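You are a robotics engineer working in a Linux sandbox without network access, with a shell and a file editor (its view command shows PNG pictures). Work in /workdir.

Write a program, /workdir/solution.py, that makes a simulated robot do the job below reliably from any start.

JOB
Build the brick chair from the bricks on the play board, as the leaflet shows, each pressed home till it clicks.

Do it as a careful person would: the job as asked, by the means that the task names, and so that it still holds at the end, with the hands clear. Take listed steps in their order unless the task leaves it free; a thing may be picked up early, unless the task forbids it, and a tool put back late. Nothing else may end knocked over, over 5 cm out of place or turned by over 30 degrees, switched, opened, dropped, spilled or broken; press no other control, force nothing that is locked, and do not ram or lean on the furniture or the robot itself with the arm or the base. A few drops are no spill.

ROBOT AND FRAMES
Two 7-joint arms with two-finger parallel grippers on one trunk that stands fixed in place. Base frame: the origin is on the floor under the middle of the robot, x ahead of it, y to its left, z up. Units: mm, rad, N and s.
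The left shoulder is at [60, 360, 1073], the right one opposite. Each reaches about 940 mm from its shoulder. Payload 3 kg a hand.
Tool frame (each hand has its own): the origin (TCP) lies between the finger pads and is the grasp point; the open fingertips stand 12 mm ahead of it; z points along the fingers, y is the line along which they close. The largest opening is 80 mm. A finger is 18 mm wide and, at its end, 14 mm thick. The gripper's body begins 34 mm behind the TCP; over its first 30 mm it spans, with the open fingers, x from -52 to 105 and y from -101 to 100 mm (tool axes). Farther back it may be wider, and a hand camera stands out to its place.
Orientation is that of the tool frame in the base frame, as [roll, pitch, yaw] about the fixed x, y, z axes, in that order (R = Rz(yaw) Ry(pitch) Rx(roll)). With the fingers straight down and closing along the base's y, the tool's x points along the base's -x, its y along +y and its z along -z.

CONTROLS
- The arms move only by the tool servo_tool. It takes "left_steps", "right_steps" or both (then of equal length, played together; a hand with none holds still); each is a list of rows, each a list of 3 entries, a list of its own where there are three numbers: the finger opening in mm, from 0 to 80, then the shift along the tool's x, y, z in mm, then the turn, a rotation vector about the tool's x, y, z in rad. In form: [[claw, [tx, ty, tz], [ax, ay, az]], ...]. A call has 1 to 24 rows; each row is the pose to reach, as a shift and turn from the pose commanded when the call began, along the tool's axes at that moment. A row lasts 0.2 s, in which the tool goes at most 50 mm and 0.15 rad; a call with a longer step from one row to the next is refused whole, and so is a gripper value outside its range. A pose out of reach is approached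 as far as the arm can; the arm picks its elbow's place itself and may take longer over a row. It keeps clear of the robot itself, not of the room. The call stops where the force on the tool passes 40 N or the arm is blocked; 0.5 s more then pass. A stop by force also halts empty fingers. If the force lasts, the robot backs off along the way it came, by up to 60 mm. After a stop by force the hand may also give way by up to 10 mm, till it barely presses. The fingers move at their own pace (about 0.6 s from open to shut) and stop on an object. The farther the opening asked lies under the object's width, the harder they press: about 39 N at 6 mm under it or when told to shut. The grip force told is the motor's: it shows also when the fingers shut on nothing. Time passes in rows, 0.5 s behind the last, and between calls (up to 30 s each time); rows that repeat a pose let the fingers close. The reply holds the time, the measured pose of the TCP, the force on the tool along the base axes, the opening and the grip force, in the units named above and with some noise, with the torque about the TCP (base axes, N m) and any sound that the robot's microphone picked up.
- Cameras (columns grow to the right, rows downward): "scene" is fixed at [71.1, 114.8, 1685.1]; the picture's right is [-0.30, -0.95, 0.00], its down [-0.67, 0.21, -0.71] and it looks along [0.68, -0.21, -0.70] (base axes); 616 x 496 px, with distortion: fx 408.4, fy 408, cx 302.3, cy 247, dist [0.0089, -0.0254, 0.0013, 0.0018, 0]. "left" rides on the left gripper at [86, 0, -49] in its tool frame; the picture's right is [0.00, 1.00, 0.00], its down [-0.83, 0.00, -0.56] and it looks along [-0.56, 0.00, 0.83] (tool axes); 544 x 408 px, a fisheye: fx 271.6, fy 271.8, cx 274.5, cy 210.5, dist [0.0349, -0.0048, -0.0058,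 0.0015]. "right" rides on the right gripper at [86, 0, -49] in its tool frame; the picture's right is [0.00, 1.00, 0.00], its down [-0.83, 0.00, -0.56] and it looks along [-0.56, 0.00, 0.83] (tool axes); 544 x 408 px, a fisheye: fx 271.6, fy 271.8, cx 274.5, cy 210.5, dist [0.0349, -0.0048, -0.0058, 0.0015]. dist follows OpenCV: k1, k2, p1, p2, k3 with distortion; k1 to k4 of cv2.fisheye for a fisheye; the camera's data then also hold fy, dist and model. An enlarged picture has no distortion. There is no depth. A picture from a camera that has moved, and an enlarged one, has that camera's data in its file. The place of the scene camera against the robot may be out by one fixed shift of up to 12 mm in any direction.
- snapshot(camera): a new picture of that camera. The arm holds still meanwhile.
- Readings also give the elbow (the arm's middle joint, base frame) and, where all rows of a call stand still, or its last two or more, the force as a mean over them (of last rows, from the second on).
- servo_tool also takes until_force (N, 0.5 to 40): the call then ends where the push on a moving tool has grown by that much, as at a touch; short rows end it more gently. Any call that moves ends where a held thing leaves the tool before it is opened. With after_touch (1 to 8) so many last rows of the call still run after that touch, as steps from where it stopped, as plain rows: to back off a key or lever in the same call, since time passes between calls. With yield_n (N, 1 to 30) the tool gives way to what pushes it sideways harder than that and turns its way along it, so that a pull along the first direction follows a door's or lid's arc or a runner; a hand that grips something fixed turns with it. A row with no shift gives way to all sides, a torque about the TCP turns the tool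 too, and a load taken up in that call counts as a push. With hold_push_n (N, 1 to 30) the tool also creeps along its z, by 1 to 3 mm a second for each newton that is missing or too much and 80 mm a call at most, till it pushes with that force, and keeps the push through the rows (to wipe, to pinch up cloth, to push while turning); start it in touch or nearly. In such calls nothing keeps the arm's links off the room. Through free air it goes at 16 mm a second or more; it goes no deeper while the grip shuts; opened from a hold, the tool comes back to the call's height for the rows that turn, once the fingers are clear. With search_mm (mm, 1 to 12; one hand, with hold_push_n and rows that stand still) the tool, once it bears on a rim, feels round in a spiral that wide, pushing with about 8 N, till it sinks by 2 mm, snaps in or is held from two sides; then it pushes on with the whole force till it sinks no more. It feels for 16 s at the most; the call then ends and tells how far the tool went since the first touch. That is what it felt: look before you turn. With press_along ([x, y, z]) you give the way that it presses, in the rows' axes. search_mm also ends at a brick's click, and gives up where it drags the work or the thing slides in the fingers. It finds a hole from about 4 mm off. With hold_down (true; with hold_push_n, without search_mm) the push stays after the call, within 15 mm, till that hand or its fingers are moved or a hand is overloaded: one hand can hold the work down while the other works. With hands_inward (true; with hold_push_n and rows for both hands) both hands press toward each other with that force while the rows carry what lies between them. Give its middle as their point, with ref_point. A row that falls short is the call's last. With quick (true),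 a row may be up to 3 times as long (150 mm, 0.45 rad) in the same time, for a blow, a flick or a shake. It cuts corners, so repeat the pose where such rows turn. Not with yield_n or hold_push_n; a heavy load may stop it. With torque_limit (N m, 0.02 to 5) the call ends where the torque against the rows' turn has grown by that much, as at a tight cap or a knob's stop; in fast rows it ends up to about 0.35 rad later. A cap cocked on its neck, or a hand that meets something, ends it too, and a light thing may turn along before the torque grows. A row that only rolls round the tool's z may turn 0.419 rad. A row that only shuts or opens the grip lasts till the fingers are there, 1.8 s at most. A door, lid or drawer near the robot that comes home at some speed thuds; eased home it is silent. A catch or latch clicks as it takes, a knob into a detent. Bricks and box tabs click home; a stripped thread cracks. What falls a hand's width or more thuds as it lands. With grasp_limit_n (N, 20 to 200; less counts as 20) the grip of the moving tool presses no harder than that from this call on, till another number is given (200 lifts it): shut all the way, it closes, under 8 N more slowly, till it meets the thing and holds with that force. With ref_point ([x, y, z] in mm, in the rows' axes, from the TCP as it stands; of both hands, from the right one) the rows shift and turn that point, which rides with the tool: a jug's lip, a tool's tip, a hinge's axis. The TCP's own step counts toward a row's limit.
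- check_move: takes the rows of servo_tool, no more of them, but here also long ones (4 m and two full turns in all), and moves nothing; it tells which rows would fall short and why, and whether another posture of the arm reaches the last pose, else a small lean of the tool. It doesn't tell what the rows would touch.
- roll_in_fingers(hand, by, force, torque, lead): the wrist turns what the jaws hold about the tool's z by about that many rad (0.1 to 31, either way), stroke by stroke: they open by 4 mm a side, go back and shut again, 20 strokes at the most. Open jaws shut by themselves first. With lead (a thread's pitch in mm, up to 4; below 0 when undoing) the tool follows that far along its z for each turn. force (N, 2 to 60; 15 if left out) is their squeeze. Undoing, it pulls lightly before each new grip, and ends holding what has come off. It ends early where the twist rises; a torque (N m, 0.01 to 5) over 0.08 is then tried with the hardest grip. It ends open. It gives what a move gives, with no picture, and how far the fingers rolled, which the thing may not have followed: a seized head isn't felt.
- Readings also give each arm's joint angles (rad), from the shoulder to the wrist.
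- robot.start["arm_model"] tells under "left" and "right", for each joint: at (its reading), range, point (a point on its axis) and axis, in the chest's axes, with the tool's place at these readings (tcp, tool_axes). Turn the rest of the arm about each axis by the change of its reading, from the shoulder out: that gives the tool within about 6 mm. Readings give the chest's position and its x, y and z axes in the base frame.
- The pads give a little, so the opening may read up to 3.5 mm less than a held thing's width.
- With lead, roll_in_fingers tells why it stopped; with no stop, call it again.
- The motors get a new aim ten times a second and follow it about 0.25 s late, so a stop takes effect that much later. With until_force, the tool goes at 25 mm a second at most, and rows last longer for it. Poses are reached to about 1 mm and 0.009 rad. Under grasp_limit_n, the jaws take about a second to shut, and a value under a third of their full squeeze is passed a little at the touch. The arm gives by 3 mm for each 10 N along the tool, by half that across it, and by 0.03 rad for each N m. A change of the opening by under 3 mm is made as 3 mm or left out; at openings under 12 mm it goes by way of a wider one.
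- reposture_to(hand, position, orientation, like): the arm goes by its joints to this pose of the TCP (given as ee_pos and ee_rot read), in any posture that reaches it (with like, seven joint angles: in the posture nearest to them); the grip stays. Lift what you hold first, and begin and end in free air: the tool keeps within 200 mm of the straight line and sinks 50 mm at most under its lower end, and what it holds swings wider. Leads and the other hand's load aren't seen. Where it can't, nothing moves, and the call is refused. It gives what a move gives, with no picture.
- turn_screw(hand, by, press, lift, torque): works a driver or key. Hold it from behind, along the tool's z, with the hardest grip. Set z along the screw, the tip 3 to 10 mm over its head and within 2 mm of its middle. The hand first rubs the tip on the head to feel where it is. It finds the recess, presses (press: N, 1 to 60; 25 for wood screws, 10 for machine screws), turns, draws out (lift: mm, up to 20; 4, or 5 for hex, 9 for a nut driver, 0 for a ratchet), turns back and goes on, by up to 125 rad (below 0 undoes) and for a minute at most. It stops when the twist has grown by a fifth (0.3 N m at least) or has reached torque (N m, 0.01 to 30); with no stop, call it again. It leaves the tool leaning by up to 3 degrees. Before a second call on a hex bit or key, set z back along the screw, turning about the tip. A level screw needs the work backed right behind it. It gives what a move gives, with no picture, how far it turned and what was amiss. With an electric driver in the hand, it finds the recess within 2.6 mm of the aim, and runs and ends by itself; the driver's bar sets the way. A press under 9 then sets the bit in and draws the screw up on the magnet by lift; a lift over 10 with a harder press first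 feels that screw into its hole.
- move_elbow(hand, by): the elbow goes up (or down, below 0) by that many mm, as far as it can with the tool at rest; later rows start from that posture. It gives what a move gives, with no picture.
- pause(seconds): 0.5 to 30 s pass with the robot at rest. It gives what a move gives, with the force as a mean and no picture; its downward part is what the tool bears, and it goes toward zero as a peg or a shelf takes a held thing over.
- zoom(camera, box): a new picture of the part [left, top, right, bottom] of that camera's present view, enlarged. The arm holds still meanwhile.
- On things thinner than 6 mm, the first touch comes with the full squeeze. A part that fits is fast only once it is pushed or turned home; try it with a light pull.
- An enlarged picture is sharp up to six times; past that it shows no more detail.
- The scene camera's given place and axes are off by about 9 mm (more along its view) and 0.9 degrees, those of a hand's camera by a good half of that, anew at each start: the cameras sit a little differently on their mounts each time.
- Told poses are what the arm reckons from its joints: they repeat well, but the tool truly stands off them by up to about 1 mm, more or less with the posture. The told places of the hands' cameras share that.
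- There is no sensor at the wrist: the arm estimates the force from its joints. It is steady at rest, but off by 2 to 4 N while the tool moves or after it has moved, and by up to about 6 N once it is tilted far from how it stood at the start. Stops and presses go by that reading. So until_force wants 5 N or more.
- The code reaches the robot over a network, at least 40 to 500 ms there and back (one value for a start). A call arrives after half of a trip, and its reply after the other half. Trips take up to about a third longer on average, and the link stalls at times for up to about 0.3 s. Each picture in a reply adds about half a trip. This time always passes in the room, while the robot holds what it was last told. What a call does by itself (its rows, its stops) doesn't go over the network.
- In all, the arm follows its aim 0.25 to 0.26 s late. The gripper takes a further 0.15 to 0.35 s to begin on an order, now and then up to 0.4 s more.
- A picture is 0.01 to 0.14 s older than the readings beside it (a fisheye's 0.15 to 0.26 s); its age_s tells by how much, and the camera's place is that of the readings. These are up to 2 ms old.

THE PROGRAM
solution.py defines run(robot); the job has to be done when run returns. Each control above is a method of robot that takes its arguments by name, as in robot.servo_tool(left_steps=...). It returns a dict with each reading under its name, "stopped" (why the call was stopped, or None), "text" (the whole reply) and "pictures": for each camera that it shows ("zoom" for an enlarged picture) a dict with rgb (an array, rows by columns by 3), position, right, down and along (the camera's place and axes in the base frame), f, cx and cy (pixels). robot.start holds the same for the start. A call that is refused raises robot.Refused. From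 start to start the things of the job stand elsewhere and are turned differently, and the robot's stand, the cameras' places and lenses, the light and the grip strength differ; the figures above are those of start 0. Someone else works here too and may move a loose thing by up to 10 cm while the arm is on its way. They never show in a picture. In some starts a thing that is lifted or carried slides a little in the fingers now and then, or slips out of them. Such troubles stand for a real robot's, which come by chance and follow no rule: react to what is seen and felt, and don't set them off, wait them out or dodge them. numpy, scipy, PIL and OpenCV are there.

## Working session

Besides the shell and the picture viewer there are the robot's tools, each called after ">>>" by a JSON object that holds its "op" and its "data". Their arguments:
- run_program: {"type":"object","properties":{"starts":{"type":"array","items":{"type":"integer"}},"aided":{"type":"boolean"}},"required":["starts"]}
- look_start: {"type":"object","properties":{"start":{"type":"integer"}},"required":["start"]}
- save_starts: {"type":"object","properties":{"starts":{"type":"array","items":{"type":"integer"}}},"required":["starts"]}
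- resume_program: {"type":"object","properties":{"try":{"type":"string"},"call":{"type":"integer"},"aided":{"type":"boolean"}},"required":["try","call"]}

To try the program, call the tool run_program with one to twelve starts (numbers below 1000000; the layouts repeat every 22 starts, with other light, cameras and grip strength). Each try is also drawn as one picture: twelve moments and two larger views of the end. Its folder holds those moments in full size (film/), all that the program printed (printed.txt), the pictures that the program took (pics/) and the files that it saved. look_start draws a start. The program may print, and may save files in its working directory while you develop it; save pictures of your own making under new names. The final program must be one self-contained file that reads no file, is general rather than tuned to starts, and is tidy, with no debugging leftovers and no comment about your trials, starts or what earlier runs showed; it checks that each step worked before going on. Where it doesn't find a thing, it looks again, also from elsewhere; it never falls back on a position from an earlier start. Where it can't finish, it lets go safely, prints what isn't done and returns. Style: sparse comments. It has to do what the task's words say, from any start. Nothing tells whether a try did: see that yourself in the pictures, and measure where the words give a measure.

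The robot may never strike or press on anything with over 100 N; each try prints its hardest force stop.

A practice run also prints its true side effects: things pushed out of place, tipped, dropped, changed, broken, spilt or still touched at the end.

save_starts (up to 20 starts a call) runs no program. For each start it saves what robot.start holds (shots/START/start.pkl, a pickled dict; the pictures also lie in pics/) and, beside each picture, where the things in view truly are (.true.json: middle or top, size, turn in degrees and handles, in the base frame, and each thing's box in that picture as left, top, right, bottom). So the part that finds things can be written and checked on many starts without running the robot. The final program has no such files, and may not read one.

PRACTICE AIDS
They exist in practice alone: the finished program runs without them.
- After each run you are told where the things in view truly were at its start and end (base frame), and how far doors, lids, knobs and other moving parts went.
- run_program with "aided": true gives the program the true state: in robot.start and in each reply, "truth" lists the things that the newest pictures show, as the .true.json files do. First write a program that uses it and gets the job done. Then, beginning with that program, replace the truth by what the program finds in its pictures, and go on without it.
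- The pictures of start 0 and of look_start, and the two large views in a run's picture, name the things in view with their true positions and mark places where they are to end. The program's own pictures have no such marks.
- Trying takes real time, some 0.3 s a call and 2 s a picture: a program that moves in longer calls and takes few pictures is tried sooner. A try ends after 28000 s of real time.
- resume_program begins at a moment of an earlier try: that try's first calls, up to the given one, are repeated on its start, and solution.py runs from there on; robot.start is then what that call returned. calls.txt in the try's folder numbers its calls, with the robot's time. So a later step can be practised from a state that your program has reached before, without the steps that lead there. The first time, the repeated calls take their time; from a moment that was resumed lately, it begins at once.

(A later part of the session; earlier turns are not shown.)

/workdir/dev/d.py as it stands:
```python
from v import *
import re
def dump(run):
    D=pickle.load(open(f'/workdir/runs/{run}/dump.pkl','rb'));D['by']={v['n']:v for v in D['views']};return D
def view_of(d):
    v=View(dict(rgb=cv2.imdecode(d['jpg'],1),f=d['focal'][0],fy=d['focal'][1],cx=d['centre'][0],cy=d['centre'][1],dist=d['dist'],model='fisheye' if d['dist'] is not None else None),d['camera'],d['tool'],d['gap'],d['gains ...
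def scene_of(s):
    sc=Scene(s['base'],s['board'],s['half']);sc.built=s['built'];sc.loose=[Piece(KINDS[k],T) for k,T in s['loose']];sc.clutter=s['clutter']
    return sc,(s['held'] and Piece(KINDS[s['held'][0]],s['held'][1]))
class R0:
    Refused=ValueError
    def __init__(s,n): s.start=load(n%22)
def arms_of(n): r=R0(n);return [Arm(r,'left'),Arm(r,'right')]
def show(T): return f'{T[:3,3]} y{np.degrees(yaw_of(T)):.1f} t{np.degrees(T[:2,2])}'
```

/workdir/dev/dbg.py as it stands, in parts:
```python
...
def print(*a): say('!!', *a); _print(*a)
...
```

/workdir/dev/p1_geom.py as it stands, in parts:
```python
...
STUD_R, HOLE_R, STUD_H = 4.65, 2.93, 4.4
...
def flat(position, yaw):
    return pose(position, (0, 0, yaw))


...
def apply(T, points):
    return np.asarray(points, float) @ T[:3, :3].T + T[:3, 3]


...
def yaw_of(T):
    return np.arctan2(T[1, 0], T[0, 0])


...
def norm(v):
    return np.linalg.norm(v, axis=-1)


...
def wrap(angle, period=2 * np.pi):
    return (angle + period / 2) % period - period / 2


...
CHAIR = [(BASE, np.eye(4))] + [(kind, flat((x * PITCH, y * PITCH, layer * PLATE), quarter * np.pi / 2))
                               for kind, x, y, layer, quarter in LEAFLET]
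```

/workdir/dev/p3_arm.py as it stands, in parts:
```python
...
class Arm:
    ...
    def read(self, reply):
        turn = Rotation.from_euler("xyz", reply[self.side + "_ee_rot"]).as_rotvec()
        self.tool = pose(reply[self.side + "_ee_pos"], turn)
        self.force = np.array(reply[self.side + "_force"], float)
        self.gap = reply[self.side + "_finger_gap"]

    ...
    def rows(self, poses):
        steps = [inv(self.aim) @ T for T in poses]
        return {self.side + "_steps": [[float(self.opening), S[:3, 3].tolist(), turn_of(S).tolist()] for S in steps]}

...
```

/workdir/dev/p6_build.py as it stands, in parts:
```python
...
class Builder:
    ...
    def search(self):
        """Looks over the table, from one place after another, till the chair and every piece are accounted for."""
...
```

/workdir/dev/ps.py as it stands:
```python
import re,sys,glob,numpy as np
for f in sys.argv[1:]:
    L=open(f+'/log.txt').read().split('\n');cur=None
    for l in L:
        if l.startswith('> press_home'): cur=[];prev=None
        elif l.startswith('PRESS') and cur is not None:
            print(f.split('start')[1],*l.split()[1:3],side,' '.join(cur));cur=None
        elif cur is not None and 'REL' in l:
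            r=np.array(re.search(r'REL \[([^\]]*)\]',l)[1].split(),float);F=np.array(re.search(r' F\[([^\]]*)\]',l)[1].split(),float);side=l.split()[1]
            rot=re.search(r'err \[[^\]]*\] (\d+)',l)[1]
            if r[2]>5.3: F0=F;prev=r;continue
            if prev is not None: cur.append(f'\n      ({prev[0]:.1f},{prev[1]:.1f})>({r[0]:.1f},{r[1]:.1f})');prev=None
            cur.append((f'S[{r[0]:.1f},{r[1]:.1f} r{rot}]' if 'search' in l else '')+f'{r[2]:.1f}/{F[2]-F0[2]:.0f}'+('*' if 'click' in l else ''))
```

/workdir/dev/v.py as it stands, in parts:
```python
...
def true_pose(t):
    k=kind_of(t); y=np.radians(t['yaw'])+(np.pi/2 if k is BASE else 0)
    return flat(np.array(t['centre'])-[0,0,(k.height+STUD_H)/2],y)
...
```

```bash
cd /workdir; python3 dev/ps.py runs/014_start* | tr -d '\n' | sed 's/\([0-9]\+ [0-9]\+ -\?[0-9.]\+ [lr] \)/\n\1/g' | sed 's/   */ /g' | cut -c1-220
```

```text
15 1 0.5 l (-0.7,0.2)>(-0.7,-0.5) 3.6/3 3.5/5 2.9/8 1.0/8 0.5/11*
15 2 4.0 l (0.2,0.3)>(-0.1,0.5) 4.2/4 (0.0,0.2)>(0.0,-0.1) 4.2/4 (-0.1,-0.2)>(0.7,-0.6) 4.0/5 (-0.2,0.8)>(-0.5,0.4) 4.3/4 (-0.4,1.2)>(-0.4,1.2) 4.3/5 (-0.4,0.2)>(-0.3,-0.1) 4.2/4 4.2/3 S[-2.6,1.0 r1]4.0/
715 2 4.1 l (0.1,-0.5)>(0.0,-1.1) 4.1/5 (0.1,0.3)>(0.2,-0.2) 4.3/4 (0.1,-0.2)>(-0.1,-0.5) 4.1/4 (0.1,-0.3)>(-0.2,-0.3) 4.1/3 (-0.9,0.3)>(-1.1,0.3) 4.0/4 (0.3,-0.0)>(0.1,0.1) 4.2/4 4.2/3 S[-2.9,1.0 r8]4.1/
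815 2 4.0 l (-0.2,0.1)>(-0.1,-0.1) 4.2/4 (-0.1,-0.3)>(-0.1,-0.6) 4.3/4 (-0.1,-0.3)>(-0.2,-0.5) 4.0/4 (0.2,0.9)>(-0.1,0.6) 4.1/3 (1.5,-0.1)>(1.3,-0.4) 4.1/4 (0.7,0.6)>(0.4,0.3) 4.1/5 4.1/1 S[-2.6,1.8 r24]4.0/
715 2 4.2 l (-0.2,-0.4)>(-0.3,-0.6) 4.5/3 (0.8,-0.3)>(0.5,-0.9) 4.2/4 (0.7,-0.6)>(0.2,-1.1) 4.2/4 (0.5,-0.7)>(0.1,-1.1) 4.3/4 (-0.8,0.4)>(-0.9,0.1) 4.3/4 (0.2,-0.1)>(-0.1,-0.5) 4.2/5 4.2/1 S[-3.0,0.2 r17]4.2/
615 2 3.4 l (0.2,0.2)>(-0.2,-0.4) 3.9/3 (0.1,-0.1)>(-0.1,-0.4) 3.9/3 (-1.2,0.9)>(-1.0,0.6) 4.0/3 (-0.6,0.1)>(-0.7,-0.5) 3.7/4 3.7/7 3.6/11 3.6/14 3.8/18 3.6/21 3.6/24 3.5/28 3.5/31 3.7/3 S[-3.8,-2.1 r14]3.8/9 3.7/10 3.7/
3415 2 3.9 l (-0.1,-0.5)>(-0.1,-1.0) 4.1/3 (0.8,0.2)>(0.7,0.1) 4.0/3 (-0.2,-0.5)>(-0.5,-0.9) 4.2/4 (-0.3,-0.3)>(-0.6,-0.4) 4.2/3 (0.8,-0.2)>(0.3,-1.0) 4.0/6 (-0.5,0.3)>(-0.6,-0.1) 4.1/5 4.1/3 S[-3.0,1.2 r22]3.9/
1015 2 4.1 l (0.5,0.1)>(0.3,-0.3) 4.2/4 (-0.7,-0.8)>(-0.8,-1.0) 4.1/3 (0.9,0.2)>(0.4,-0.6) 4.1/6 (-0.3,0.3)>(-0.3,-0.1) 4.2/3 (-0.2,0.3)>(-1.4,-0.5) 4.2/4 (0.6,0.7)>(0.2,0.4) 4.2/3 4.2/3 S[-2.6,1.4 r8]4.1/
915 2 4.4 l (-0.0,-0.5)>(-0.3,-0.8) 4.4/4 (-0.2,0.0)>(-0.4,-0.3) 4.5/3 (-0.1,-0.6)>(-0.3,-1.1) 4.4/3 (-0.1,0.0)>(-0.5,-0.4) 4.3/4 (0.7,0.8)>(0.7,0.2) 4.4/4 (-0.2,0.2)>(-0.5,-0.3) 4.4/4 4.5/3 S[-3.3,0.3 r6]4.4/
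1115 2 3.9 l (0.1,-0.3)>(0.3,-0.8) 4.0/4 (0.3,0.4)>(-0.0,0.1) 4.2/4 (-0.8,0.3)>(-0.8,0.0) 4.3/4 (-0.1,-0.6)>(-0.4,-0.9) 4.1/4 (0.6,-0.2)>(0.4,-0.4) 4.0/4 (-0.5,1.3)>(-0.4,0.9) 4.1/4 4.1/1 S[-3.0,2.4 r23]3.9/
615 2 4.0 l (-0.2,-0.0)>(-0.0,-0.5) 4.3/3 (0.0,0.5)>(-0.2,0.3) 4.1/4 (-0.8,-0.6)>(-1.0,-1.1) 4.2/6 (-0.1,-0.7)>(0.1,-1.3) 4.2/4 (0.5,-0.4)>(0.5,-1.0) 4.2/4 (0.3,-0.2)>(0.3,-0.6) 4.3/4 4.3/1 S[-2.6,0.2 r19]4.0/
715 2 3.9 l (0.1,0.0)>(-0.0,-0.3) 4.0/4 (-0.4,-0.4)>(-0.6,-0.7) 4.2/3 (0.4,-0.0)>(0.1,-0.4) 4.1/4 (0.7,0.4)>(0.3,-0.3) 4.2/3 (-0.6,0.7)>(-0.6,-0.1) 4.2/4 (0.5,-0.6)>(0.5,-0.4) 4.0/5 4.1/1 S[-1.8,0.6 r23]3.9/
815 2 0.1 l (0.1,0.5)>(-0.7,-0.5) 4.2/4 (0.0,-0.4)>(-0.2,-1.2) 4.3/4 (0.8,0.5)>(1.0,0.2) 4.4/5 (0.5,0.1)>(0.5,-0.5) 4.2/4 (0.6,0.4)>(0.3,0.0) 4.3/5 (-1.1,-0.1)>(-1.2,-0.6) 4.2/3 4.1/3 S[-4.2,-2.4 r3]2.7/11 1.0/10 0.1/12*
15 3 -0.3 l (-0.1,-0.1)>(-0.3,-0.7) 4.1/4 (-0.4,0.4)>(-0.7,0.1) 4.1/5 (-0.7,0.1)>(-0.7,-0.2) 4.2/5 (0.0,0.2)>(-0.1,-0.0) 3.8/6 3.8/9 3.8/13 3.9/16 3.9/20 3.9/24 3.9/28 3.8/32 3.7/36 3.8/3 S[-2.4,-4.8 r16]0.2/10 -0.3/11*
15 4 -0.4 r (0.0,0.2)>(-0.1,0.4) 3.8/4 3.8/7 3.8/11 3.9/14 3.9/18 -0.4/13*
15 5 0.5 l (-0.4,0.1)>(-0.3,0.2) 3.9/5 (-0.1,0.2)>(-0.5,0.4) 3.4/6 3.4/7 3.3/12 3.2/12 3.1/16 3.0/22 0.5/21*
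15 6 0.1 l (-0.2,-0.2)>(-0.4,-0.3) 3.3/4 3.2/7 3.1/10 2.9/15 2.7/16 2.5/20 0.1/21*
15 7 -0.8 r (0.7,-0.4)>(0.5,-0.3) 3.6/2 3.6/6 3.6/10 3.6/13 3.6/16 3.6/19 3.6/23 3.5/26 3.5/30 -0.8/24*
15 8 0.1 l (0.0,-0.1)>(0.0,-0.1) 4.4/4 (0.9,0.6)>(0.6,0.2) 4.4/4 (-0.6,0.4)>(-0.9,-0.2) 3.6/5 3.6/9 3.4/13 3.3/16 3.1/20 2.8/22 0.1/22*
15 9 0.1 l (-0.6,0.4)>(-1.0,-0.6) 4.4/6 (-0.3,0.2)>(-0.3,0.1) 3.4/3 3.4/6 3.3/10 2.9/13 0.1/11*
15 10 -0.3 r (-0.0,0.1)>(-0.9,0.2) 3.0/3 2.7/6 2.1/9 -0.3/8*
15 11 4.5 l (0.4,-0.6)>(-0.1,-0.8) 4.7/3 (0.1,0.1)>(-0.3,-0.1) 4.3/4 (0.6,-0.3)>(0.4,0.1) 4.5/5 (-0.5,-1.1)>(-0.6,-1.1) 4.5/3 (0.3,0.2)>(0.2,-0.2) 4.4/4 (1.4,0.1)>(1.4,-0.3) 4.3/4 4.3/3 S[-0.9,1.3 r14]4.5/
915 11 4.5 l (-0.4,-0.1)>(-0.3,-0.5) 4.6/4 (-0.2,0.5)>(-0.3,-0.3) 4.5/4 (-0.2,-0.4)>(-0.4,-0.5) 4.6/5 (0.7,0.3)>(0.7,0.5) 4.7/5 (-0.4,1.2)>(-0.2,1.0) 4.7/4 (0.7,0.1)>(0.6,0.2) 4.6/4 4.7/0 S[-2.3,2.2 r22]4.5/
715 11 0.4 l (0.5,-0.2)>(0.1,0.3) 4.3/4 (0.1,0.1)>(0.1,-0.1) 4.2/4 (0.0,-0.1)>(-0.1,-0.2) 4.2/4 (-0.1,-0.3)>(-0.1,-0.3) 4.1/4 (0.6,0.8)>(0.8,0.4) 4.1/5 (1.7,0.6)>(1.8,0.3) 4.3/5 4.4/3 S[2.2,-2.9 r5]0.4/1*
15 12 -0.1 r (0.2,0.2)>(-0.1,0.1) 4.0/5 (-0.3,-0.2)>(-0.7,-0.0) 2.8/4 2.8/7 2.6/10 1.0/9 -0.1/10*
15 13 0.8 l (-0.3,0.3)>(0.1,-0.3) 4.7/5 (-0.6,0.3)>(-0.7,0.1) 3.7/4 3.6/7 3.5/8 1.1/8 0.8/11*
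15 14 0.2 l (0.7,1.1)>(0.3,0.4) 4.6/6 (-0.4,-0.4)>(-0.3,-0.8) 4.7/4 (0.3,0.4)>(-0.1,-0.1) 4.8/6 (0.8,-0.4)>(0.7,-0.5) 4.6/5 (-0.5,0.3)>(-0.8,-0.0) 3.8/3 3.7/5 3.6/8 3.5/11 3.8/15 3.6/17 0.2/17*
16 1 0.1 l 5.3/-1 (0.0,0.2)>(-0.1,0.3) 2.8/4 2.8/7 2.7/10 2.5/12 0.1/11*
16 2 -0.1 r (0.1,-0.4)>(-0.1,-0.1) 3.0/3 2.8/6 2.5/10 -0.1/10*
16 3 -0.5 r (0.7,-0.2)>(0.0,-0.2) 3.9/6 (-0.3,0.7)>(-0.5,0.6) 2.8/2 2.8/6 2.6/9 2.4/10 -0.5/13*
16 4 0.1 r (-1.0,-0.8)>(-1.0,-0.2) 4.0/5 (0.2,0.1)>(-0.2,-0.1) 3.3/2 3.0/5 2.8/8 0.1/8*
16 5 -0.6 l (-0.4,-0.2)>(0.3,-0.1) 2.8/2 2.6/6 2.5/10 2.4/13 2.3/14 2.2/18 2.0/21 -0.6/20*
16 6 -0.1 l (0.7,-0.2)>(0.7,0.2) 4.2/4 (-0.2,0.8)>(-0.3,0.4) 4.0/6 (0.3,-0.7)>(0.5,-1.1) 3.9/4 (-0.5,-0.1)>(-0.5,-0.8) 4.1/6 (0.1,0.3)>(-0.1,-0.2) 3.4/3 3.2/7 3.0/11 2.9/15 2.7/16 0.3/15 -0.0/18 -0.1/23*
16 7 -0.0 l (-0.2,-0.3)>(-0.4,-0.3) 3.7/4 2.8/7 2.8/10 2.7/13 2.5/16 2.4/17 -0.0/15*
16 8 -0.5 l (0.0,-0.1)>(0.0,-0.2) 3.2/2 3.2/6 3.1/9 3.0/12 2.8/15 2.5/18 2.3/20 -0.3/20 -0.5/23*
16 9 -0.1 r (-0.1,-0.2)>(-0.6,-0.1) 3.3/2 3.0/7 2.6/10 -0.1/8*
16 10 -0.5 r (-0.2,0.4)>(-0.2,0.3) 2.9/-0 2.7/3 2.4/7 1.9/9 -0.5/7*
16 11 -0.9 l (-0.6,0.4)>(-0.1,0.4) 3.3/3 3.1/6 3.0/9 2.8/13 2.7/16 2.5/19 0.6/19 0.3/22 -0.6/23 -0.9/26*
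16 12 -0.5 l (-0.2,-0.7)>(0.0,-0.4) 2.8/2 2.6/6 2.4/8 0.3/9 -0.5/10*
16 13 4.0 r (-0.3,-0.1)>(-0.7,-0.3) 4.5/2 (0.3,0.4)>(0.3,0.4) 4.1/6 (-0.4,-0.2)>(-0.3,-0.1) 3.9/7 (0.3,0.7)>(0.1,0.8) 4.0/4 (0.1,-0.7)>(0.5,-0.2) 4.5/7 (0.6,0.1)>(-1.8,0.6) S[-1.8,0.6 r5]4.0/
718 1 4.2 l (-0.3,-0.3)>(-0.5,0.4) 4.2/3 (-0.3,0.6)>(-1.0,-0.3) 4.2/8 (0.2,-0.8)>(0.0,-0.6) 4.3/4 (0.4,-0.6)>(-0.1,-0.5) 4.3/6 (-0.1,0.8)>(0.3,1.3) 4.2/4 (0.1,0.8)>(-0.8,0.6) 4.2/5 4.2/1 S[0.9,-0.0 r19]4.2/
1018 1 -0.1 l (-0.6,0.7)>(-0.7,0.5) 3.1/3 3.0/7 2.7/10 -0.1/9*
18 2 4.2 r (0.1,-0.1)>(-0.6,-0.4) 4.2/4 (1.1,-0.1)>(0.1,0.1) 4.2/5 (-0.2,-0.8)>(-0.8,-0.6) 4.1/3 (0.3,0.2)>(-0.9,-0.1) 4.2/5 (0.6,-0.5)>(0.2,-0.3) 4.1/3 (0.3,-0.4)>(-0.6,0.4) 4.3/4 4.0/3 S[-0.4,-2.1 r7]4.2/
918 2 0.1 r (0.1,-0.2)>(-0.3,-0.2) 3.2/4 3.1/8 2.8/11 0.2/10 0.1/14*
18 3 4.0 l (-0.6,-0.0)>(-0.3,-0.3) 3.8/4 3.8/7 3.8/10 3.6/14 3.6/17 3.6/20 3.6/24 3.6/27 3.6/30 3.6/34 4.0/2 S[1.4,-0.4 r16]4.0/
1018 3 3.7 l (0.5,0.3)>(0.2,-0.0) 4.0/4 (0.3,-1.1)>(0.3,-1.2) 4.0/3 (0.6,0.1)>(0.7,-0.3) 4.0/4 (-0.1,0.4)>(0.1,0.3) 3.8/4 3.7/7 3.8/10 4.0/14 4.0/17 4.0/21 4.0/24 4.0/27 4.0/30 3.9/34 3.8/2 S[1.8,0.1 r20]3.9/8 4.0/10 3.9
3418 3 -0.4 l (-0.5,-0.2)>(-0.2,-0.2) 3.8/4 3.8/6 3.8/10 3.8/13 3.8/16 3.7/20 3.7/23 3.8/26 3.7/30 3.7/33 3.8/3 S[2.1,-0.8 r15]-0.4/1*
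18 4 0.0 l (-0.2,0.1)>(0.1,-0.5) 4.2/6 (-0.4,0.3)>(-0.3,0.0) 4.2/7 (0.5,-0.3)>(0.7,-0.5) 4.1/6 (-0.8,-0.5)>(-0.8,-0.5) 3.0/2 2.9/7 2.4/11 0.0/7*
18 5 -0.7 l (-0.3,-0.2)>(0.2,-0.2) 3.9/2 (-0.1,-0.2)>(0.3,-0.3) 3.7/3 3.7/6 3.7/10 3.7/13 3.7/17 3.5/21 3.5/25 3.5/28 3.5/31 3.4/35 3.5/3 S[-2.1,-1.2 r7]-0.7/-0*
18 6 -0.2 l (0.6,0.2)>(0.3,-0.1) 4.1/2 (-0.2,0.6)>(-0.0,0.2) 4.4/6 (-0.9,-0.8)>(-0.6,-1.1) 4.2/4 (0.0,0.7)>(0.7,-0.4) 4.2/2 (0.3,-1.2)>(0.3,-1.5) 4.2/4 (0.4,-1.3)>(0.4,-1.2) 4.1/4 4.9/0 S[-1.2,-0.3 r2]-0.2/2*
18 7 0.2 l (0.2,0.1)>(-0.2,0.2) 3.9/3 (0.1,0.1)>(-0.7,0.2) 3.2/4 3.2/6 3.0/10 2.8/13 2.7/17 2.6/20 2.3/22 0.2/24*
18 8 -0.3 l (0.4,0.6)>(0.4,0.4) 3.2/4 3.2/6 3.1/10 2.9/12 2.8/16 -0.0/16 -0.1/18 -0.3/22*
18 9 -0.2 l (0.2,-0.3)>(0.5,-0.7) 4.1/4 (0.1,-0.2)>(-0.0,-0.7) 4.0/6 (0.6,-0.7)>(0.5,-0.5) 4.0/3 (0.4,0.6)>(0.3,0.3) 4.2/6 (0.6,0.8)>(0.5,0.4) 3.8/5 3.8/9 3.8/12 3.8/15 3.7/19 3.9/22 3.9/26 3.7/30 3.7/33 3.6/37 4.1/3 S[-
18 10 0.5 r (-0.8,-0.3)>(-0.9,-0.4) 3.6/-0 3.4/2 3.2/5 2.0/7 0.5/8*
18 11 -0.2 l (-0.2,0.0)>(-0.6,0.1) 3.3/3 3.3/6 3.2/9 3.2/12 3.0/16 2.9/18 0.2/17 0.1/21 -0.2/25*
18 12 0.2 r (-0.5,-0.1)>(-0.7,-0.1) 3.6/0 3.6/4 3.3/7 0.7/6 0.2/10*
19 1 0.2 r (0.2,-0.1)>(-0.1,-0.1) 2.8/3 2.8/6 2.8/9 0.2/7*
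19 2 -0.1 r (0.2,-0.4)>(-0.2,0.1) 3.1/4 3.1/6 2.9/9 0.3/8 -0.1/13*
19 3 0.1 r (-0.5,-0.7)>(-0.6,-0.7) 3.1/2 3.1/5 2.9/8 0.6/8 0.1/10*
19 4 -0.1 l (0.1,0.0)>(-0.7,0.2) 3.4/3 3.3/5 3.0/8 2.7/11 -0.1/13*
19 5 0.1 r (-0.1,-0.1)>(-0.2,-0.3) 3.6/4 3.5/6 3.4/9 3.3/13 3.1/16 2.9/19 1.6/19 0.4/20 0.1/23*
19 6 0.8 r (-0.2,0.2)>(-0.4,0.8) 5.2/6 (0.5,-0.4)>(0.0,-0.1) 4.9/6 (-0.1,-0.8)>(-0.2,-0.6) 5.0/2 (-0.3,-0.3)>(-0.8,0.0) 4.2/4 (0.6,-0.3)>(0.7,-0.3) 4.0/5 (0.3,0.4)>(0.3,0.7) 3.9/2 4.0/-1 S[-2.5,3.0 r8]3.2/9 3.2/10 3.2/12
19 7 -0.1 r (-0.4,-0.2)>(0.3,-0.2) 3.4/3 3.3/6 3.2/9 3.1/12 2.9/16 2.7/19 -0.1/19*
19 8 -0.3 r (0.5,0.1)>(-0.4,-0.4) 3.3/2 3.1/6 3.0/9 3.1/12 3.0/14 2.9/16 2.5/19 2.0/22 0.3/21 0.2/25 -0.0/26 -0.3/29*
19 9 3.7 r (-0.1,0.3)>(-0.3,0.5) 4.1/3 (-0.2,0.1)>(-0.5,0.4) 4.0/2 (-0.3,0.1)>(-0.5,0.3) 3.9/4 (0.6,-0.1)>(0.3,-0.2) 4.1/5 (0.0,-0.0)>(-0.0,0.3) 4.1/2 (0.2,-0.8)>(-0.1,-0.8) 4.1/4 4.1/1 S[-3.0,-1.1 r6]3.8/10 3.8/11 3.8/1
3219 9 0.3 r (0.3,0.0)>(0.4,0.4) 4.2/4 (0.1,0.2)>(-0.1,0.4) 4.3/4 (-0.8,0.2)>(-0.9,-0.2) 3.6/2 3.4/6 3.1/9 0.3/8*
19 10 0.2 r (0.2,-0.1)>(-0.0,0.0) 3.3/4 3.3/7 3.0/10 0.2/8*
19 11 0.3 r (-0.1,-0.0)>(-0.3,0.1) 3.6/4 3.5/7 3.4/10 3.3/12 3.1/15 3.1/19 0.3/18*
19 12 0.2 r (-0.4,-0.2)>(-0.5,0.1) 3.4/3 3.3/6 3.1/9 2.9/10 0.2/9*
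19 13 4.0 l (-0.0,-0.2)>(0.1,-0.5) 4.2/4 (-0.1,0.9)>(0.1,0.9) 4.2/5 (0.2,-0.2)>(-0.1,-0.2) 4.0/2 (0.5,0.1)>(0.8,-0.1) 4.2/3 (-0.0,-0.4)>(-0.1,-0.2) 4.0/3 (0.1,1.9)>(0.5,1.6) 4.0/6 4.0/2 S[2.9,1.1 r20]4.0/
919 13 -2.0 l (-0.3,0.0)>(-0.2,0.1) 3.8/4 3.8/8 3.8/10 3.7/12 3.7/14 3.7/17 3.6/19 3.6/22 3.5/24 3.2/26 -1.9/22*
19 14 0.4 r (0.3,-0.6)>(-0.3,-0.4) 3.7/3 3.7/6 3.6/10 3.5/13 3.3/16 3.2/17 3.1/20 0.4/20*
21 1 0.1 r (-0.6,0.1)>(-0.9,0.1) 3.2/3 3.1/6 2.7/10 0.5/9 0.1/11*
21 2 -0.3 r (0.1,0.1)>(-0.1,0.1) 2.8/3 2.6/6 2.2/10 -0.3/10*
21 3 -0.0 r (-0.3,-0.5)>(-0.1,-0.4) 3.0/3 2.9/6 2.6/11 -0.0/8*
21 4 -0.3 r (0.7,0.2)>(0.2,-0.1) 3.9/3 (-0.8,0.4)>(-1.3,0.4) 2.7/2 2.7/6 2.6/8 2.3/11 -0.3/9*
21 5 0.2 r (-0.5,-0.2)>(-0.7,-0.1) 3.3/4 3.3/7 3.2/11 3.0/15 2.9/18 2.7/20 0.2/23*
21 6 0.0 r (-0.1,-0.2)>(-0.6,0.0) 3.4/2 3.3/5 3.3/10 3.2/14 2.9/19 0.0/19*
21 7 -0.1 r (0.3,-0.3)>(-0.5,0.5) 3.5/3 3.3/7 3.1/11 3.1/13 2.7/17 2.4/21 -0.1/19*
21 8 -0.4 r (0.0,-0.0)>(0.1,0.0) 2.9/3 2.7/7 2.6/9 2.5/13 2.4/17 -0.1/14 -0.2/17 -0.3/20 -0.4/24*
21 9 0.2 r (-0.1,0.2)>(-0.3,0.2) 3.0/-1 2.9/4 2.6/6 0.2/8*
21 10 -0.1 r (-0.4,-0.2)>(-0.6,-0.4) 2.9/3 2.8/8 2.4/10 -0.1/10*
21 11 0.1 r (0.1,-0.1)>(0.2,0.1) 3.5/3 3.5/7 3.4/12 3.1/16 0.1/14*
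21 12 -0.2 r (0.9,-0.3)>(0.8,-0.2) 3.9/4 (-0.1,-0.4)>(-0.1,-0.4) 3.2/1 2.9/6 2.9/8 0.8/7 -0.2/11*
21 13 0.4 l (0.1,0.6)>(-0.1,0.5) 3.5/4 3.4/7 3.2/9 0.4/8*
21 14 0.3 r (-0.1,0.0)>(0.0,0.0) 3.7/4 3.6/8 3.5/12 3.3/17 2.5/20 0.5/20 0.3/24*
3 1 0.3 r (-0.8,-0.5)>(-0.8,-0.3) 3.1/3 3.1/7 2.8/11 0.3/10*
3 2 0.2 r (-0.6,-0.3)>(-0.9,-0.4) 3.1/3 3.1/8 1.6/9 0.2/10*
3 3 0.1 r (-0.2,0.0)>(-0.1,0.3) 4.2/4 (-0.2,0.3)>(-0.1,1.1) 4.3/4 (0.2,-0.2)>(0.3,0.0) 4.6/4 (0.2,-0.5)>(-0.3,0.2) 3.1/4 3.1/7 3.0/10 0.3/10 0.1/12*
3 4 0.4 r (-0.3,-0.2)>(-0.5,0.1) 4.4/5 (0.0,0.5)>(0.1,0.7) 4.5/4 (0.1,-0.8)>(-0.0,-0.5) 4.5/6 (-0.8,0.5)>(-0.4,0.9) 4.5/4 (0.0,-0.9)>(0.1,-0.6) 4.5/6 (-0.4,-0.2)>(-0.4,0.3) 4.7/5 4.8/-0 S[-2.0,0.6 r4]0.4/2*
3 5 0.5 r (-0.2,0.0)>(-0.8,0.1) 4.4/4 (0.7,-0.4)>(0.3,0.1) 3.7/4 3.6/7 3.4/11 3.2/15 2.8/20 0.5/19*
3 6 -0.1 r (-0.4,-0.2)>(-0.6,-0.6) 3.4/5 3.4/8 3.3/12 3.2/15 3.1/17 2.8/20 -0.1/20*
3 7 0.3 r (0.2,0.2)>(0.0,0.0) 3.3/3 3.3/7 3.3/11 3.3/14 3.1/18 0.3/17*
3 8 -0.1 r (0.3,-0.1)>(0.5,0.2) 4.2/4 (0.7,0.1)>(0.6,0.5) 4.3/3 (0.6,0.3)>(0.5,0.6) 4.2/2 (-0.0,-0.5)>(-0.6,-0.4) 3.6/4 3.5/7 3.3/10 3.2/13 3.0/17 2.9/20 -0.1/20*
3 9 0.1 r (0.2,-0.1)>(-0.1,-0.1) 3.4/3 3.1/5 2.9/8 0.1/9*
3 10 0.3 r (-0.1,-0.2)>(-0.1,-0.1) 3.1/4 3.1/7 1.7/8 0.3/10*
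3 11 0.6 r (0.8,0.0)>(0.2,-0.2) 4.7/6 (-0.7,0.3)>(-0.6,0.7) 4.4/6 (0.4,-0.1)>(0.2,0.4) 4.1/4 (-0.0,1.6)>(0.2,1.7) 3.9/4 (0.8,-0.5)>(1.0,-0.2) 4.1/4 (-1.0,-0.4)>(-0.9,0.1) 4.8/6 4.8/0 S[2.2,0.7 r23]3.0/7 2.9/10 2.9/13 2.9
3 12 0.2 r (0.3,-0.3)>(-0.3,-0.1) 3.3/3 3.2/6 2.9/10 0.2/8*
3 13 0.4 r (0.1,-0.2)>(0.1,0.1) 4.5/6 (0.0,0.1)>(-0.4,-0.2) 3.5/3 3.3/7 2.7/10 0.4/9*
3 14 0.5 r (0.1,-0.2)>(0.3,0.0) 4.7/5 (0.1,-0.0)>(-0.0,0.4) 4.6/4 (-0.0,-0.2)>(-0.0,0.1) 3.8/3 3.8/6 3.7/10 3.6/14 3.4/18 3.2/22 0.5/20*
5 1 0.1 r (-0.1,-0.3)>(-0.4,-0.1) 4.1/5 (0.1,-0.3)>(-0.1,0.1) 3.1/2 3.0/5 2.8/8 0.1/8*
5 2 0.0 r (-0.1,-1.0)>(-0.2,-0.7) 4.1/3 (0.6,-0.1)>(-0.2,-0.1) 3.6/6 3.3/11 1.9/12 0.3/12 0.0/14*
5 3 0.1 r (-0.5,-0.4)>(-0.6,-0.3) 3.0/2 2.8/5 2.5/8 0.8/8 0.1/11*
5 4 0.2 l (0.6,-0.2)>(0.7,-0.3) 3.0/2 3.0/5 2.8/8 0.2/7*
5 5 -0.1 r (-0.1,-0.2)>(-0.7,0.1) 3.9/4 3.8/6 3.6/11 2.8/12 2.8/15 2.6/19 0.2/16 0.1/20 -0.1/24*
5 6 -0.2 r (0.3,-0.1)>(-0.1,-0.1) 4.0/4 (0.0,0.0)>(-0.2,0.1) 3.4/2 3.3/4 3.2/10 3.1/13 2.7/17 -0.2/19*
5 7 -0.4 r (-0.1,-0.5)>(-0.1,-0.3) 3.2/4 3.2/9 3.0/12 2.9/14 2.7/18 2.4/21 -0.1/19 -0.1/24 -0.1/26 -0.4/30*
5 8 -0.1 r (-0.1,0.4)>(0.3,0.4) 3.0/4 3.0/8 2.9/11 2.6/15 2.5/19 2.1/20 -0.1/20*
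5 9 0.1 r (0.3,-0.1)>(0.1,0.1) 4.0/6 (0.1,-0.2)>(-0.1,0.1) 4.0/3 (0.1,-0.0)>(0.1,-0.4) 3.3/3 3.0/6 2.7/10 0.1/6*
5 10 -0.0 r (0.2,0.3)>(0.3,0.3) 3.3/3 3.2/6 1.7/8 -0.0/8*
5 11 0.1 r (-0.0,0.2)>(0.1,-0.1) 3.2/1 3.2/6 3.1/9 3.0/13 2.1/16 0.1/17*
5 12 -0.7 r (0.1,0.2)>(-0.1,0.2) 4.0/6 (0.1,0.1)>(-0.2,0.2) 3.9/5 (0.4,0.4)>(-0.0,0.4) 3.8/7 3.8/10 3.8/14 3.8/17 3.8/21 3.8/24 1.0/11 -0.7/4*
5 13 0.2 r (0.3,-0.1)>(-0.1,-0.1) 4.1/5 (0.3,0.3)>(0.1,0.3) 4.2/2 (-1.1,0.3)>(-1.2,0.3) 3.2/6 3.2/9 2.7/10 0.2/9*
5 14 -0.0 r (-0.2,0.1)>(-0.1,0.0) 3.4/2 3.2/6 3.1/10 2.9/13 2.8/17 2.6/19 -0.0/18*
6 1 0.5 r (0.1,-0.0)>(-0.2,0.1) 3.4/4 3.4/6 3.1/10 0.5/9*
6 2 -0.3 r (-0.3,-0.1)>(0.2,-0.4) 3.1/3 2.9/7 2.6/11 0.6/9 -0.3/11*
6 3 -0.4 r (0.2,-0.7)>(0.3,0.1) 3.7/5 3.7/8 3.9/11 3.9/15 3.7/18 3.7/21 3.7/25 3.7/29 3.5/32 3.5/35 3.5/2 S[-5.3,2.4 r9]-0.4/1*
6 4 -0.1 r (-0.2,0.0)>(-0.8,-0.0) 3.1/3 2.9/6 2.7/10 -0.1/8*
6 5 0.4 r (-0.3,-0.0)>(-0.3,-0.2) 3.5/2 3.4/7 3.2/10 3.1/14 3.0/18 2.6/21 0.3/17*
6 6 0.1 r (0.2,0.0)>(0.1,-0.2) 3.3/2 3.3/6 3.2/11 3.0/12 2.8/17 2.5/20 0.1/22*
6 7 -0.1 l (-0.1,0.5)>(-0.1,0.7) 3.2/2 3.1/6 3.0/9 2.9/11 3.0/14 2.9/17 2.7/20 -0.1/18*
6 8 -0.3 l (-0.4,0.2)>(-0.7,0.3) 2.9/3 2.8/6 2.7/10 2.6/12 2.5/15 2.4/17 -0.3/17*
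6 9 -0.0 r (0.3,0.9)>(-0.3,0.7) 4.3/4 (0.1,-0.3)>(-0.2,-0.4) 4.1/5 (-0.2,0.6)>(-0.5,0.8) 3.0/2 2.9/7 2.6/10 0.3/10 -0.0/12*
6 10 0.3 l (-0.5,0.6)>(-0.5,0.2) 4.6/4 (-0.2,0.1)>(-0.1,-0.1) 4.6/4 (-0.3,-0.2)>(-0.2,-0.5) 4.6/7 (-0.3,0.2)>(-0.2,0.1) 4.6/6 (-0.1,0.0)>(-0.1,0.1) 4.7/4 (0.7,0.5)>(0.6,-0.2) 4.4/7 4.5/3 S[-2.1,-2.2 r8]0.3/1*
6 11 -0.3 l (0.6,-0.2)>(-0.5,-0.7) 4.0/4 (0.2,0.1)>(-0.1,0.3) 3.9/2 (-0.2,0.0)>(-0.0,0.2) 3.2/3 3.2/8 3.1/12 3.0/15 2.9/16 2.7/20 -0.3/20*
7 1 0.0 r (-0.6,0.1)>(-0.9,0.1) 3.1/2 2.9/6 2.6/10 0.0/8*
7 2 -0.1 r (0.1,0.2)>(0.2,0.5) 3.0/1 2.8/6 2.6/9 0.4/8 -0.1/12*
7 3 -0.2 r (-0.2,0.1)>(-0.6,0.1) 2.9/3 2.7/6 2.6/9 0.3/9 -0.2/11*
8 1 0.2 r (-0.7,-0.3)>(-0.6,0.0) 3.3/3 3.2/5 2.9/9 0.2/8*
8 2 -0.2 r (-0.1,-0.1)>(-0.4,-0.1) 3.1/3 3.0/7 2.6/11 0.4/9 -0.2/12*
8 3 0.2 r (-0.2,-0.2)>(-0.2,-0.0) 3.1/2 3.1/6 2.7/10 0.5/8 0.2/11*
8 4 0.0 r (0.5,-0.8)>(-0.1,-0.6) 4.2/4 (0.6,0.5)>(0.1,0.6) 4.3/4 (0.4,-0.8)>(-0.2,-0.6) 4.0/3 (-0.4,-0.0)>(-1.0,-0.3) 2.9/2 2.9/7 2.8/10 0.6/10 0.0/12*
8 5 0.3 r (-0.5,-0.6)>(-1.2,0.3) 3.1/5 3.0/7 3.0/8 2.9/12 2.8/18 0.6/19 0.2/21*
8 6 0.0 r (0.4,0.7)>(-0.2,0.6) 4.1/5 (-0.1,0.3)>(-0.5,0.3) 3.1/5 3.1/7 2.9/11 2.8/14 2.7/18 0.1/18 0.0/22*
8 7 -0.5 l (0.0,-0.4)>(-0.3,-0.4) 3.8/3 3.8/5 3.8/8 3.7/12 3.6/15 3.6/18 3.6/21 -0.2/17 -0.3/20 -0.5/24*
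8 8 0.0 r 5.2/-2 (-0.9,0.2)>(-0.8,0.2) 4.1/4 (-0.0,-0.6)>(0.1,0.2) 4.1/5 (0.1,0.2)>(0.3,0.6) 3.3/4 3.1/7 2.9/11 2.8/13 2.8/17 0.2/16 0.1/20 0.0/21*
8 9 0.2 r (0.2,-0.6)>(0.1,-0.5) 3.2/4 2.9/7 1.1/8 0.2/10*
8 10 -0.1 r (-0.7,-0.6)>(-0.7,-0.2) 3.2/4 3.0/7 2.4/11 0.3/8 -0.1/12*
8 11 -0.8 l (-0.2,-0.1)>(-0.4,-0.1) 4.0/3 (-0.3,-0.5)>(-0.7,-0.5) 3.8/3 3.8/6 3.8/9 3.7/12 3.7/16 3.6/19 3.6/22 3.5/25 3.5/28 3.5/31 3.4/34 3.4/0 S[-2.1,3.9 r18]1.9/8 2.2/10 2.1/14 2.1/16 1.7/19 -0.8/19*
8 12 0.1 r (-0.7,0.4)>(-0.9,0.5) 3.0/2 3.0/6 1.6/7 0.1/9*
8 13 0.0 r (-0.6,0.6)>(-0.9,0.6) 3.3/4 3.0/6 2.7/10 0.9/10 0.0/13*
8 14 -0.5 l (-0.5,0.2)>(-0.7,0.1) 3.5/4 3.5/7 3.5/11 3.5/14 1.9/15 1.9/19 1.8/20 -0.5/20*
```

```bash
cd /workdir/dev; cat > t15.py <<'E'
from d import *
import sys
for run in sys.argv[1:]:
    D=dump(run);L=open(f'/workdir/runs/{run}/log.txt').read().split('\n')
    n=0;rows=[]
    for i,l in enumerate(L):
        m=re.search(r'fit #(\d+)',l)
        if m: n=int(m[1])
        if l.startswith('   AIM'):
            d=D['by'].get(n+1); 
            if d is None or not d['truth']: continue
            sc,held=scene_of(d['state']); 
            tr=[t for t in d['truth'] if 'base' in t['name']]
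            if not tr: continue
            B=true_pose(tr[0]); H=d['tool']@held.T
            c=[t for t in d['truth'] if held.kind.colour in t['name']]
            if not c: continue
            t=min(c,key=lambda t:norm(np.array(t['centre'])-H[:3,3]))
            hc=apply(H,(0,0,(held.kind.height+STUD_H)/2))
            eh=hc-np.array(t['centre'])
            if abs(wrap(yaw_of(B)-yaw_of(sc.base.T)))>1: B=B@flat((0,0,0),np.pi)
            slot=CHAIR[sc.built][1]
            eb=(sc.base.T@slot)[:3,3]-(B@slot)[:3,3]
            R=d['tool'][:3,:3]
            aim=np.array(re.search(r'\[([^\]]*)\]',l)[1].split(),float)
            res=[x for x in L[i:i+80] if x.startswith('PRESS')][:1]
            rows.append((d['side'],(eb-eh)@R,(eb-eh)@R+aim,eh@R,eb@R))
            if len(sys.argv)==2: print(d['side'][0],sc.built,'eh',eh@R,'eb',eb@R,'rel',(eb-eh)@R,'aimed',(eb-eh)@R+aim,'yaw',f'{np.degrees(wrap(yaw_of(H)-np.radians(t["yaw"]),np.pi/2)):.1f} {np.degrees(wrap(yaw_of(sc.base.T)-yaw_of(B))):.1f}',res)
    for s in ('left','right'):
        r=[x[1:] for x in rows if x[0]==s]
        if r: r=np.array(r);print(run,s,len(r),'rel',np.median(r[:,0],0),r[:,0].std(0),'aimed',np.median(r[:,1],0),r[:,1].std(0),'eh',np.median(r[:,2],0))
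E
export OMP_NUM_THREADS=1; python3 t15.py 014_start15; python3 t15.py $(cd ../runs; ls -d 014_*)
```

```text
l 1 eh [-2.52  0.48 -0.39] eb [-2.1  -0.2  -0.12] rel [ 0.42 -0.68  0.27] aimed [ 0.34 -0.6   0.27] yaw 0.7 0.2 ['PRESS 1 0.5 8']
l 2 eh [-2.6   0.05  0.45] eb [-1.28  0.13 -0.16] rel [ 1.33  0.07 -0.61] aimed [ 1.25  0.26 -0.62] yaw 0.3 -0.0 ['PRESS 2 4.0 22']
l 2 eh [-2.5   0.48  0.4 ] eb [-1.33  0.38 -0.29] rel [ 1.17 -0.1  -0.69] aimed [ 1.21  0.12 -0.69] yaw -0.2 0.3 ['PRESS 2 4.1 23']
l 2 eh [-2.73  0.89  0.36] eb [-1.52 -0.35 -0.2 ] rel [ 1.21 -1.24 -0.56] aimed [ 1.21 -1.13 -0.56] yaw 0.2 -0.4 ['PRESS 2 4.0 22']
l 2 eh [-3.02  0.79  0.23] eb [-1.94 -0.34 -0.12] rel [ 1.07 -1.13 -0.35] aimed [ 1.01 -0.95 -0.36] yaw 0.0 -0.3 ['PRESS 2 4.2 23']
l 2 eh [-1.85  0.98  0.28] eb [-0.79  0.13 -0.54] rel [ 1.06 -0.85 -0.82] aimed [ 0.94 -0.73 -0.83] yaw 0.0 0.4 ['PRESS 2 3.4 30']
l 2 eh [-2.37  0.41  0.57] eb [-0.7  -0.04 -0.12] rel [ 1.68 -0.45 -0.69] aimed [ 1.56 -0.28 -0.7 ] yaw 0.2 0.5 ['PRESS 2 3.9 26']
l 2 eh [-2.44  0.7  -0.21] eb [-1.17  0.38 -0.23] rel [ 1.27 -0.32 -0.02] aimed [ 1.2  -0.15 -0.03] yaw 0.4 -0.3 ['PRESS 2 4.1 26']
l 2 eh [-2.83 -0.03 -0.03] eb [-1.39 -0.52 -0.1 ] rel [ 1.44 -0.49 -0.07] aimed [ 1.36 -0.33 -0.08] yaw -0.3 -0.0 ['PRESS 2 4.4 24']
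l 2 eh [-2.38  0.54  0.11] eb [-1.95  0.43 -0.37] rel [ 0.44 -0.11 -0.47] aimed [ 0.35  0.11 -0.48] yaw 0.1 -0.3 ['PRESS 2 3.9 26']
l 2 eh [-1.78  0.54 -0.33] eb [-1.1   0.35 -0.27] rel [ 0.68 -0.19  0.06] aimed [ 0.6  -0.01  0.05] yaw -0.2 -0.3 ['PRESS 2 4.0 20']
l 2 eh [-2.12  0.88 -0.21] eb [-1.46 -0.3  -0.39] rel [ 0.67 -1.18 -0.17] aimed [ 0.57 -1.   -0.17] yaw -0.1 -0.1 ['PRESS 2 3.9 24']
l 2 eh [-1.89  0.57  0.45] eb [-1.12  0.22 -0.22] rel [ 0.76 -0.35 -0.67] aimed [ 0.71 -0.18 -0.67] yaw 0.1 0.3 ['PRESS 2 0.1 28']
l 3 eh [-2.29  0.85 -0.  ] eb [-1.46  0.94 -0.34] rel [ 0.84  0.08 -0.34] aimed [ 0.85  0.1  -0.34] yaw 0.2 0.0 ['PRESS 3 -0.3 26']
r 4 eh [-2.85  0.17 -0.82] eb [-1.6   0.13 -1.03] rel [ 1.24 -0.04 -0.22] aimed [ 1.21  0.05 -0.22] yaw -0.3 0.2 ['PRESS 4 -0.4 8']
l 5 eh [-2.96  0.6  -0.55] eb [-1.68  0.06 -0.15] rel [ 1.27 -0.54  0.39] aimed [ 0.93 -0.5   0.39] yaw 0.5 0.5 ['PRESS 5 0.5 13']
l 6 eh [-2.36  0.64  0.02] eb [-2.81  0.72 -0.52] rel [-0.44  0.08 -0.54] aimed [-0.71  0.14 -0.54] yaw 0.3 0.4 ['PRESS 6 0.1 10']
r 7 eh [-2.97  0.63 -0.49] eb [-1.94  0.17 -1.08] rel [ 1.03 -0.46 -0.59] aimed [ 0.92 -0.43 -0.59] yaw 0.5 0.4 ['PRESS 7 -0.8 13']
l 8 eh [-1.94  0.17  0.2 ] eb [-0.69  0.72 -0.16] rel [ 1.25  0.55 -0.36] aimed [ 1.2   0.55 -0.36] yaw 0.1 -0.4 ['PRESS 8 0.1 17']
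l 9 eh [-2.93  0.47 -0.28] eb [-2.42  0.03 -0.01] rel [ 0.51 -0.44  0.27] aimed [ 0.27 -0.25  0.26] yaw -0.4 -0.4 ['PRESS 9 0.1 12']
r 10 eh [-2.61  1.08 -0.37] eb [-1.91  0.53 -0.81] rel [ 0.7  -0.55 -0.44] aimed [ 0.72 -0.55 -0.44] yaw -0.0 -0.4 ['PRESS 10 -0.3 7']
l 11 eh [-2.22  0.48 -0.47] eb [-1.28  0.02 -0.37] rel [ 0.93 -0.47  0.1 ] aimed [ 0.75 -0.42  0.1 ] yaw -0.1 -0.2 ['PRESS 11 4.5 23']
l 11 eh [-1.81  1.12 -0.07] eb [-1.58  0.2  -0.34] rel [ 0.23 -0.92 -0.27] aimed [ 0.12 -0.9  -0.27] yaw -0.0 0.2 ['PRESS 11 4.5 25']
l 11 eh [-2.01  1.22 -0.42] eb [-1.73  0.64 -0.67] rel [ 0.28 -0.58 -0.25] aimed [ 0.07 -0.58 -0.25] yaw 0.2 -0.2 ['PRESS 11 0.4 24']
r 12 eh [-2.77  0.29 -0.56] eb [-1.67  0.41 -0.81] rel [ 1.1   0.12 -0.25] aimed [ 1.    0.13 -0.26] yaw -0.3 -0.5 ['PRESS 12 -0.1 12']
l 13 eh [-2.55  0.22  0.63] eb [-0.99  0.45 -0.33] rel [ 1.56  0.23 -0.96] aimed [ 1.37  0.46 -0.92] yaw -0.5 0.4 ['PRESS 13 0.8 12']
l 14 eh [-1.46  0.99  0.5 ] eb [-1.77  0.1  -0.02] rel [-0.32 -0.89 -0.53] aimed [-0.4  -0.82 -0.53] yaw -0.1 -0.2 ['PRESS 14 0.2 25']
014_start15 left 23 rel [ 0.93 -0.45 -0.35] [0.55 0.46 0.36] aimed [ 0.85 -0.28 -0.36] [0.57 0.47 0.36] eh [-2.37  0.57  0.02]
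014_start15 right 4 rel [ 1.07 -0.25 -0.34] [0.2  0.28 0.15] aimed [ 0.96 -0.19 -0.35] [0.18 0.29 0.15] eh [-2.81  0.46 -0.53]
014_start15 left 23 rel [ 0.93 -0.45 -0.35] [0.55 0.46 0.36] aimed [ 0.85 -0.28 -0.36] [0.57 0.47 0.36] eh [-2.37  0.57  0.02]
014_start15 right 4 rel [ 1.07 -0.25 -0.34] [0.2  0.28 0.15] aimed [ 0.96 -0.19 -0.35] [0.18 0.29 0.15] eh [-2.81  0.46 -0.53]
014_start16 left 7 rel [ 0.35  0.06 -0.31] [0.45 0.6  0.25] aimed [ 0.24  0.03 -0.31] [0.42 0.59 0.25] eh [-3.93 -0.62 -0.92]
014_start16 right 6 rel [ 0.9  -0.02 -0.64] [0.4  0.54 0.32] aimed [ 0.76  0.03 -0.65] [0.36 0.53 0.33] eh [-3.72  0.18 -0.62]
014_start18 left 12 rel [ 0.57 -0.09 -0.31] [0.4  0.5  0.32] aimed [ 0.59  0.05 -0.3 ] [0.41 0.51 0.31] eh [-1.84  0.28 -0.92]
014_start18 right 4 rel [ 0.48 -0.12  0.01] [0.29 0.23 0.17] aimed [ 0.56 -0.07  0.01] [0.3  0.26 0.17] eh [-2.67  0.19 -0.83]
014_start19 left 3 rel [ 1.35 -0.18 -0.17] [0.44 0.38 0.46] aimed [ 1.29 -0.08 -0.16] [0.45 0.43 0.47] eh [-3.29 -0.56 -0.43]
014_start19 right 13 rel [ 0.54  0.14 -0.23] [0.43 0.43 0.28] aimed [ 0.37  0.17 -0.23] [0.44 0.44 0.28] eh [-2.49 -0.55 -0.81]
014_start21 left 1 rel [ 0.87 -0.98 -0.9 ] [0. 0. 0.] aimed [ 0.87 -0.88 -0.91] [0. 0. 0.] eh [-3.41  0.39  0.21]
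014_start21 right 13 rel [ 0.66 -0.07 -0.33] [0.41 0.39 0.33] aimed [ 0.5  -0.04 -0.33] [0.4  0.41 0.33] eh [-3.03  0.17 -0.41]
014_start3 right 14 rel [ 1.08  0.31 -0.36] [0.38 0.47 0.3 ] aimed [ 1.    0.32 -0.37] [0.42 0.45 0.3 ] eh [-2.92 -0.65 -1.17]
014_start5 left 1 rel [ 0.62 -1.1  -0.05] [0. 0. 0.] aimed [ 0.62 -0.91 -0.05] [0. 0. 0.] eh [-2.94  0.69 -1.22]
014_start5 right 13 rel [ 0.48 -0.23 -0.44] [0.47 0.49 0.34] aimed [ 0.54 -0.16 -0.44] [0.48 0.49 0.34] eh [-2.48  0.37 -0.81]
014_start6 left 4 rel [ 0.41  0.03 -0.4 ] [0.41 0.25 0.36] aimed [ 0.41  0.01 -0.4 ] [0.4  0.25 0.35] eh [-1.74  0.38 -0.68]
014_start6 right 7 rel [ 0.25 -0.21 -0.34] [0.54 0.58 0.22] aimed [ 0.26 -0.09 -0.35] [0.48 0.52 0.23] eh [-2.12 -0.24 -0.56]
014_start7 right 3 rel [-0.06 -0.05 -0.24] [0.59 0.24 0.28] aimed [-0.05 -0.07 -0.24] [0.53 0.22 0.29] eh [-2.46 -0.9  -0.13]
014_start8 left 3 rel [ 0.25  0.22 -0.37] [0.59 0.15 0.24] aimed [ 0.21  0.3  -0.37] [0.58 0.11 0.25] eh [-3.35  0.15 -1.05]
014_start8 right 11 rel [ 0.64 -0.24 -0.46] [0.42 0.41 0.34] aimed [ 0.56 -0.21 -0.47] [0.42 0.41 0.34] eh [-2.72  0.61 -0.65]
```

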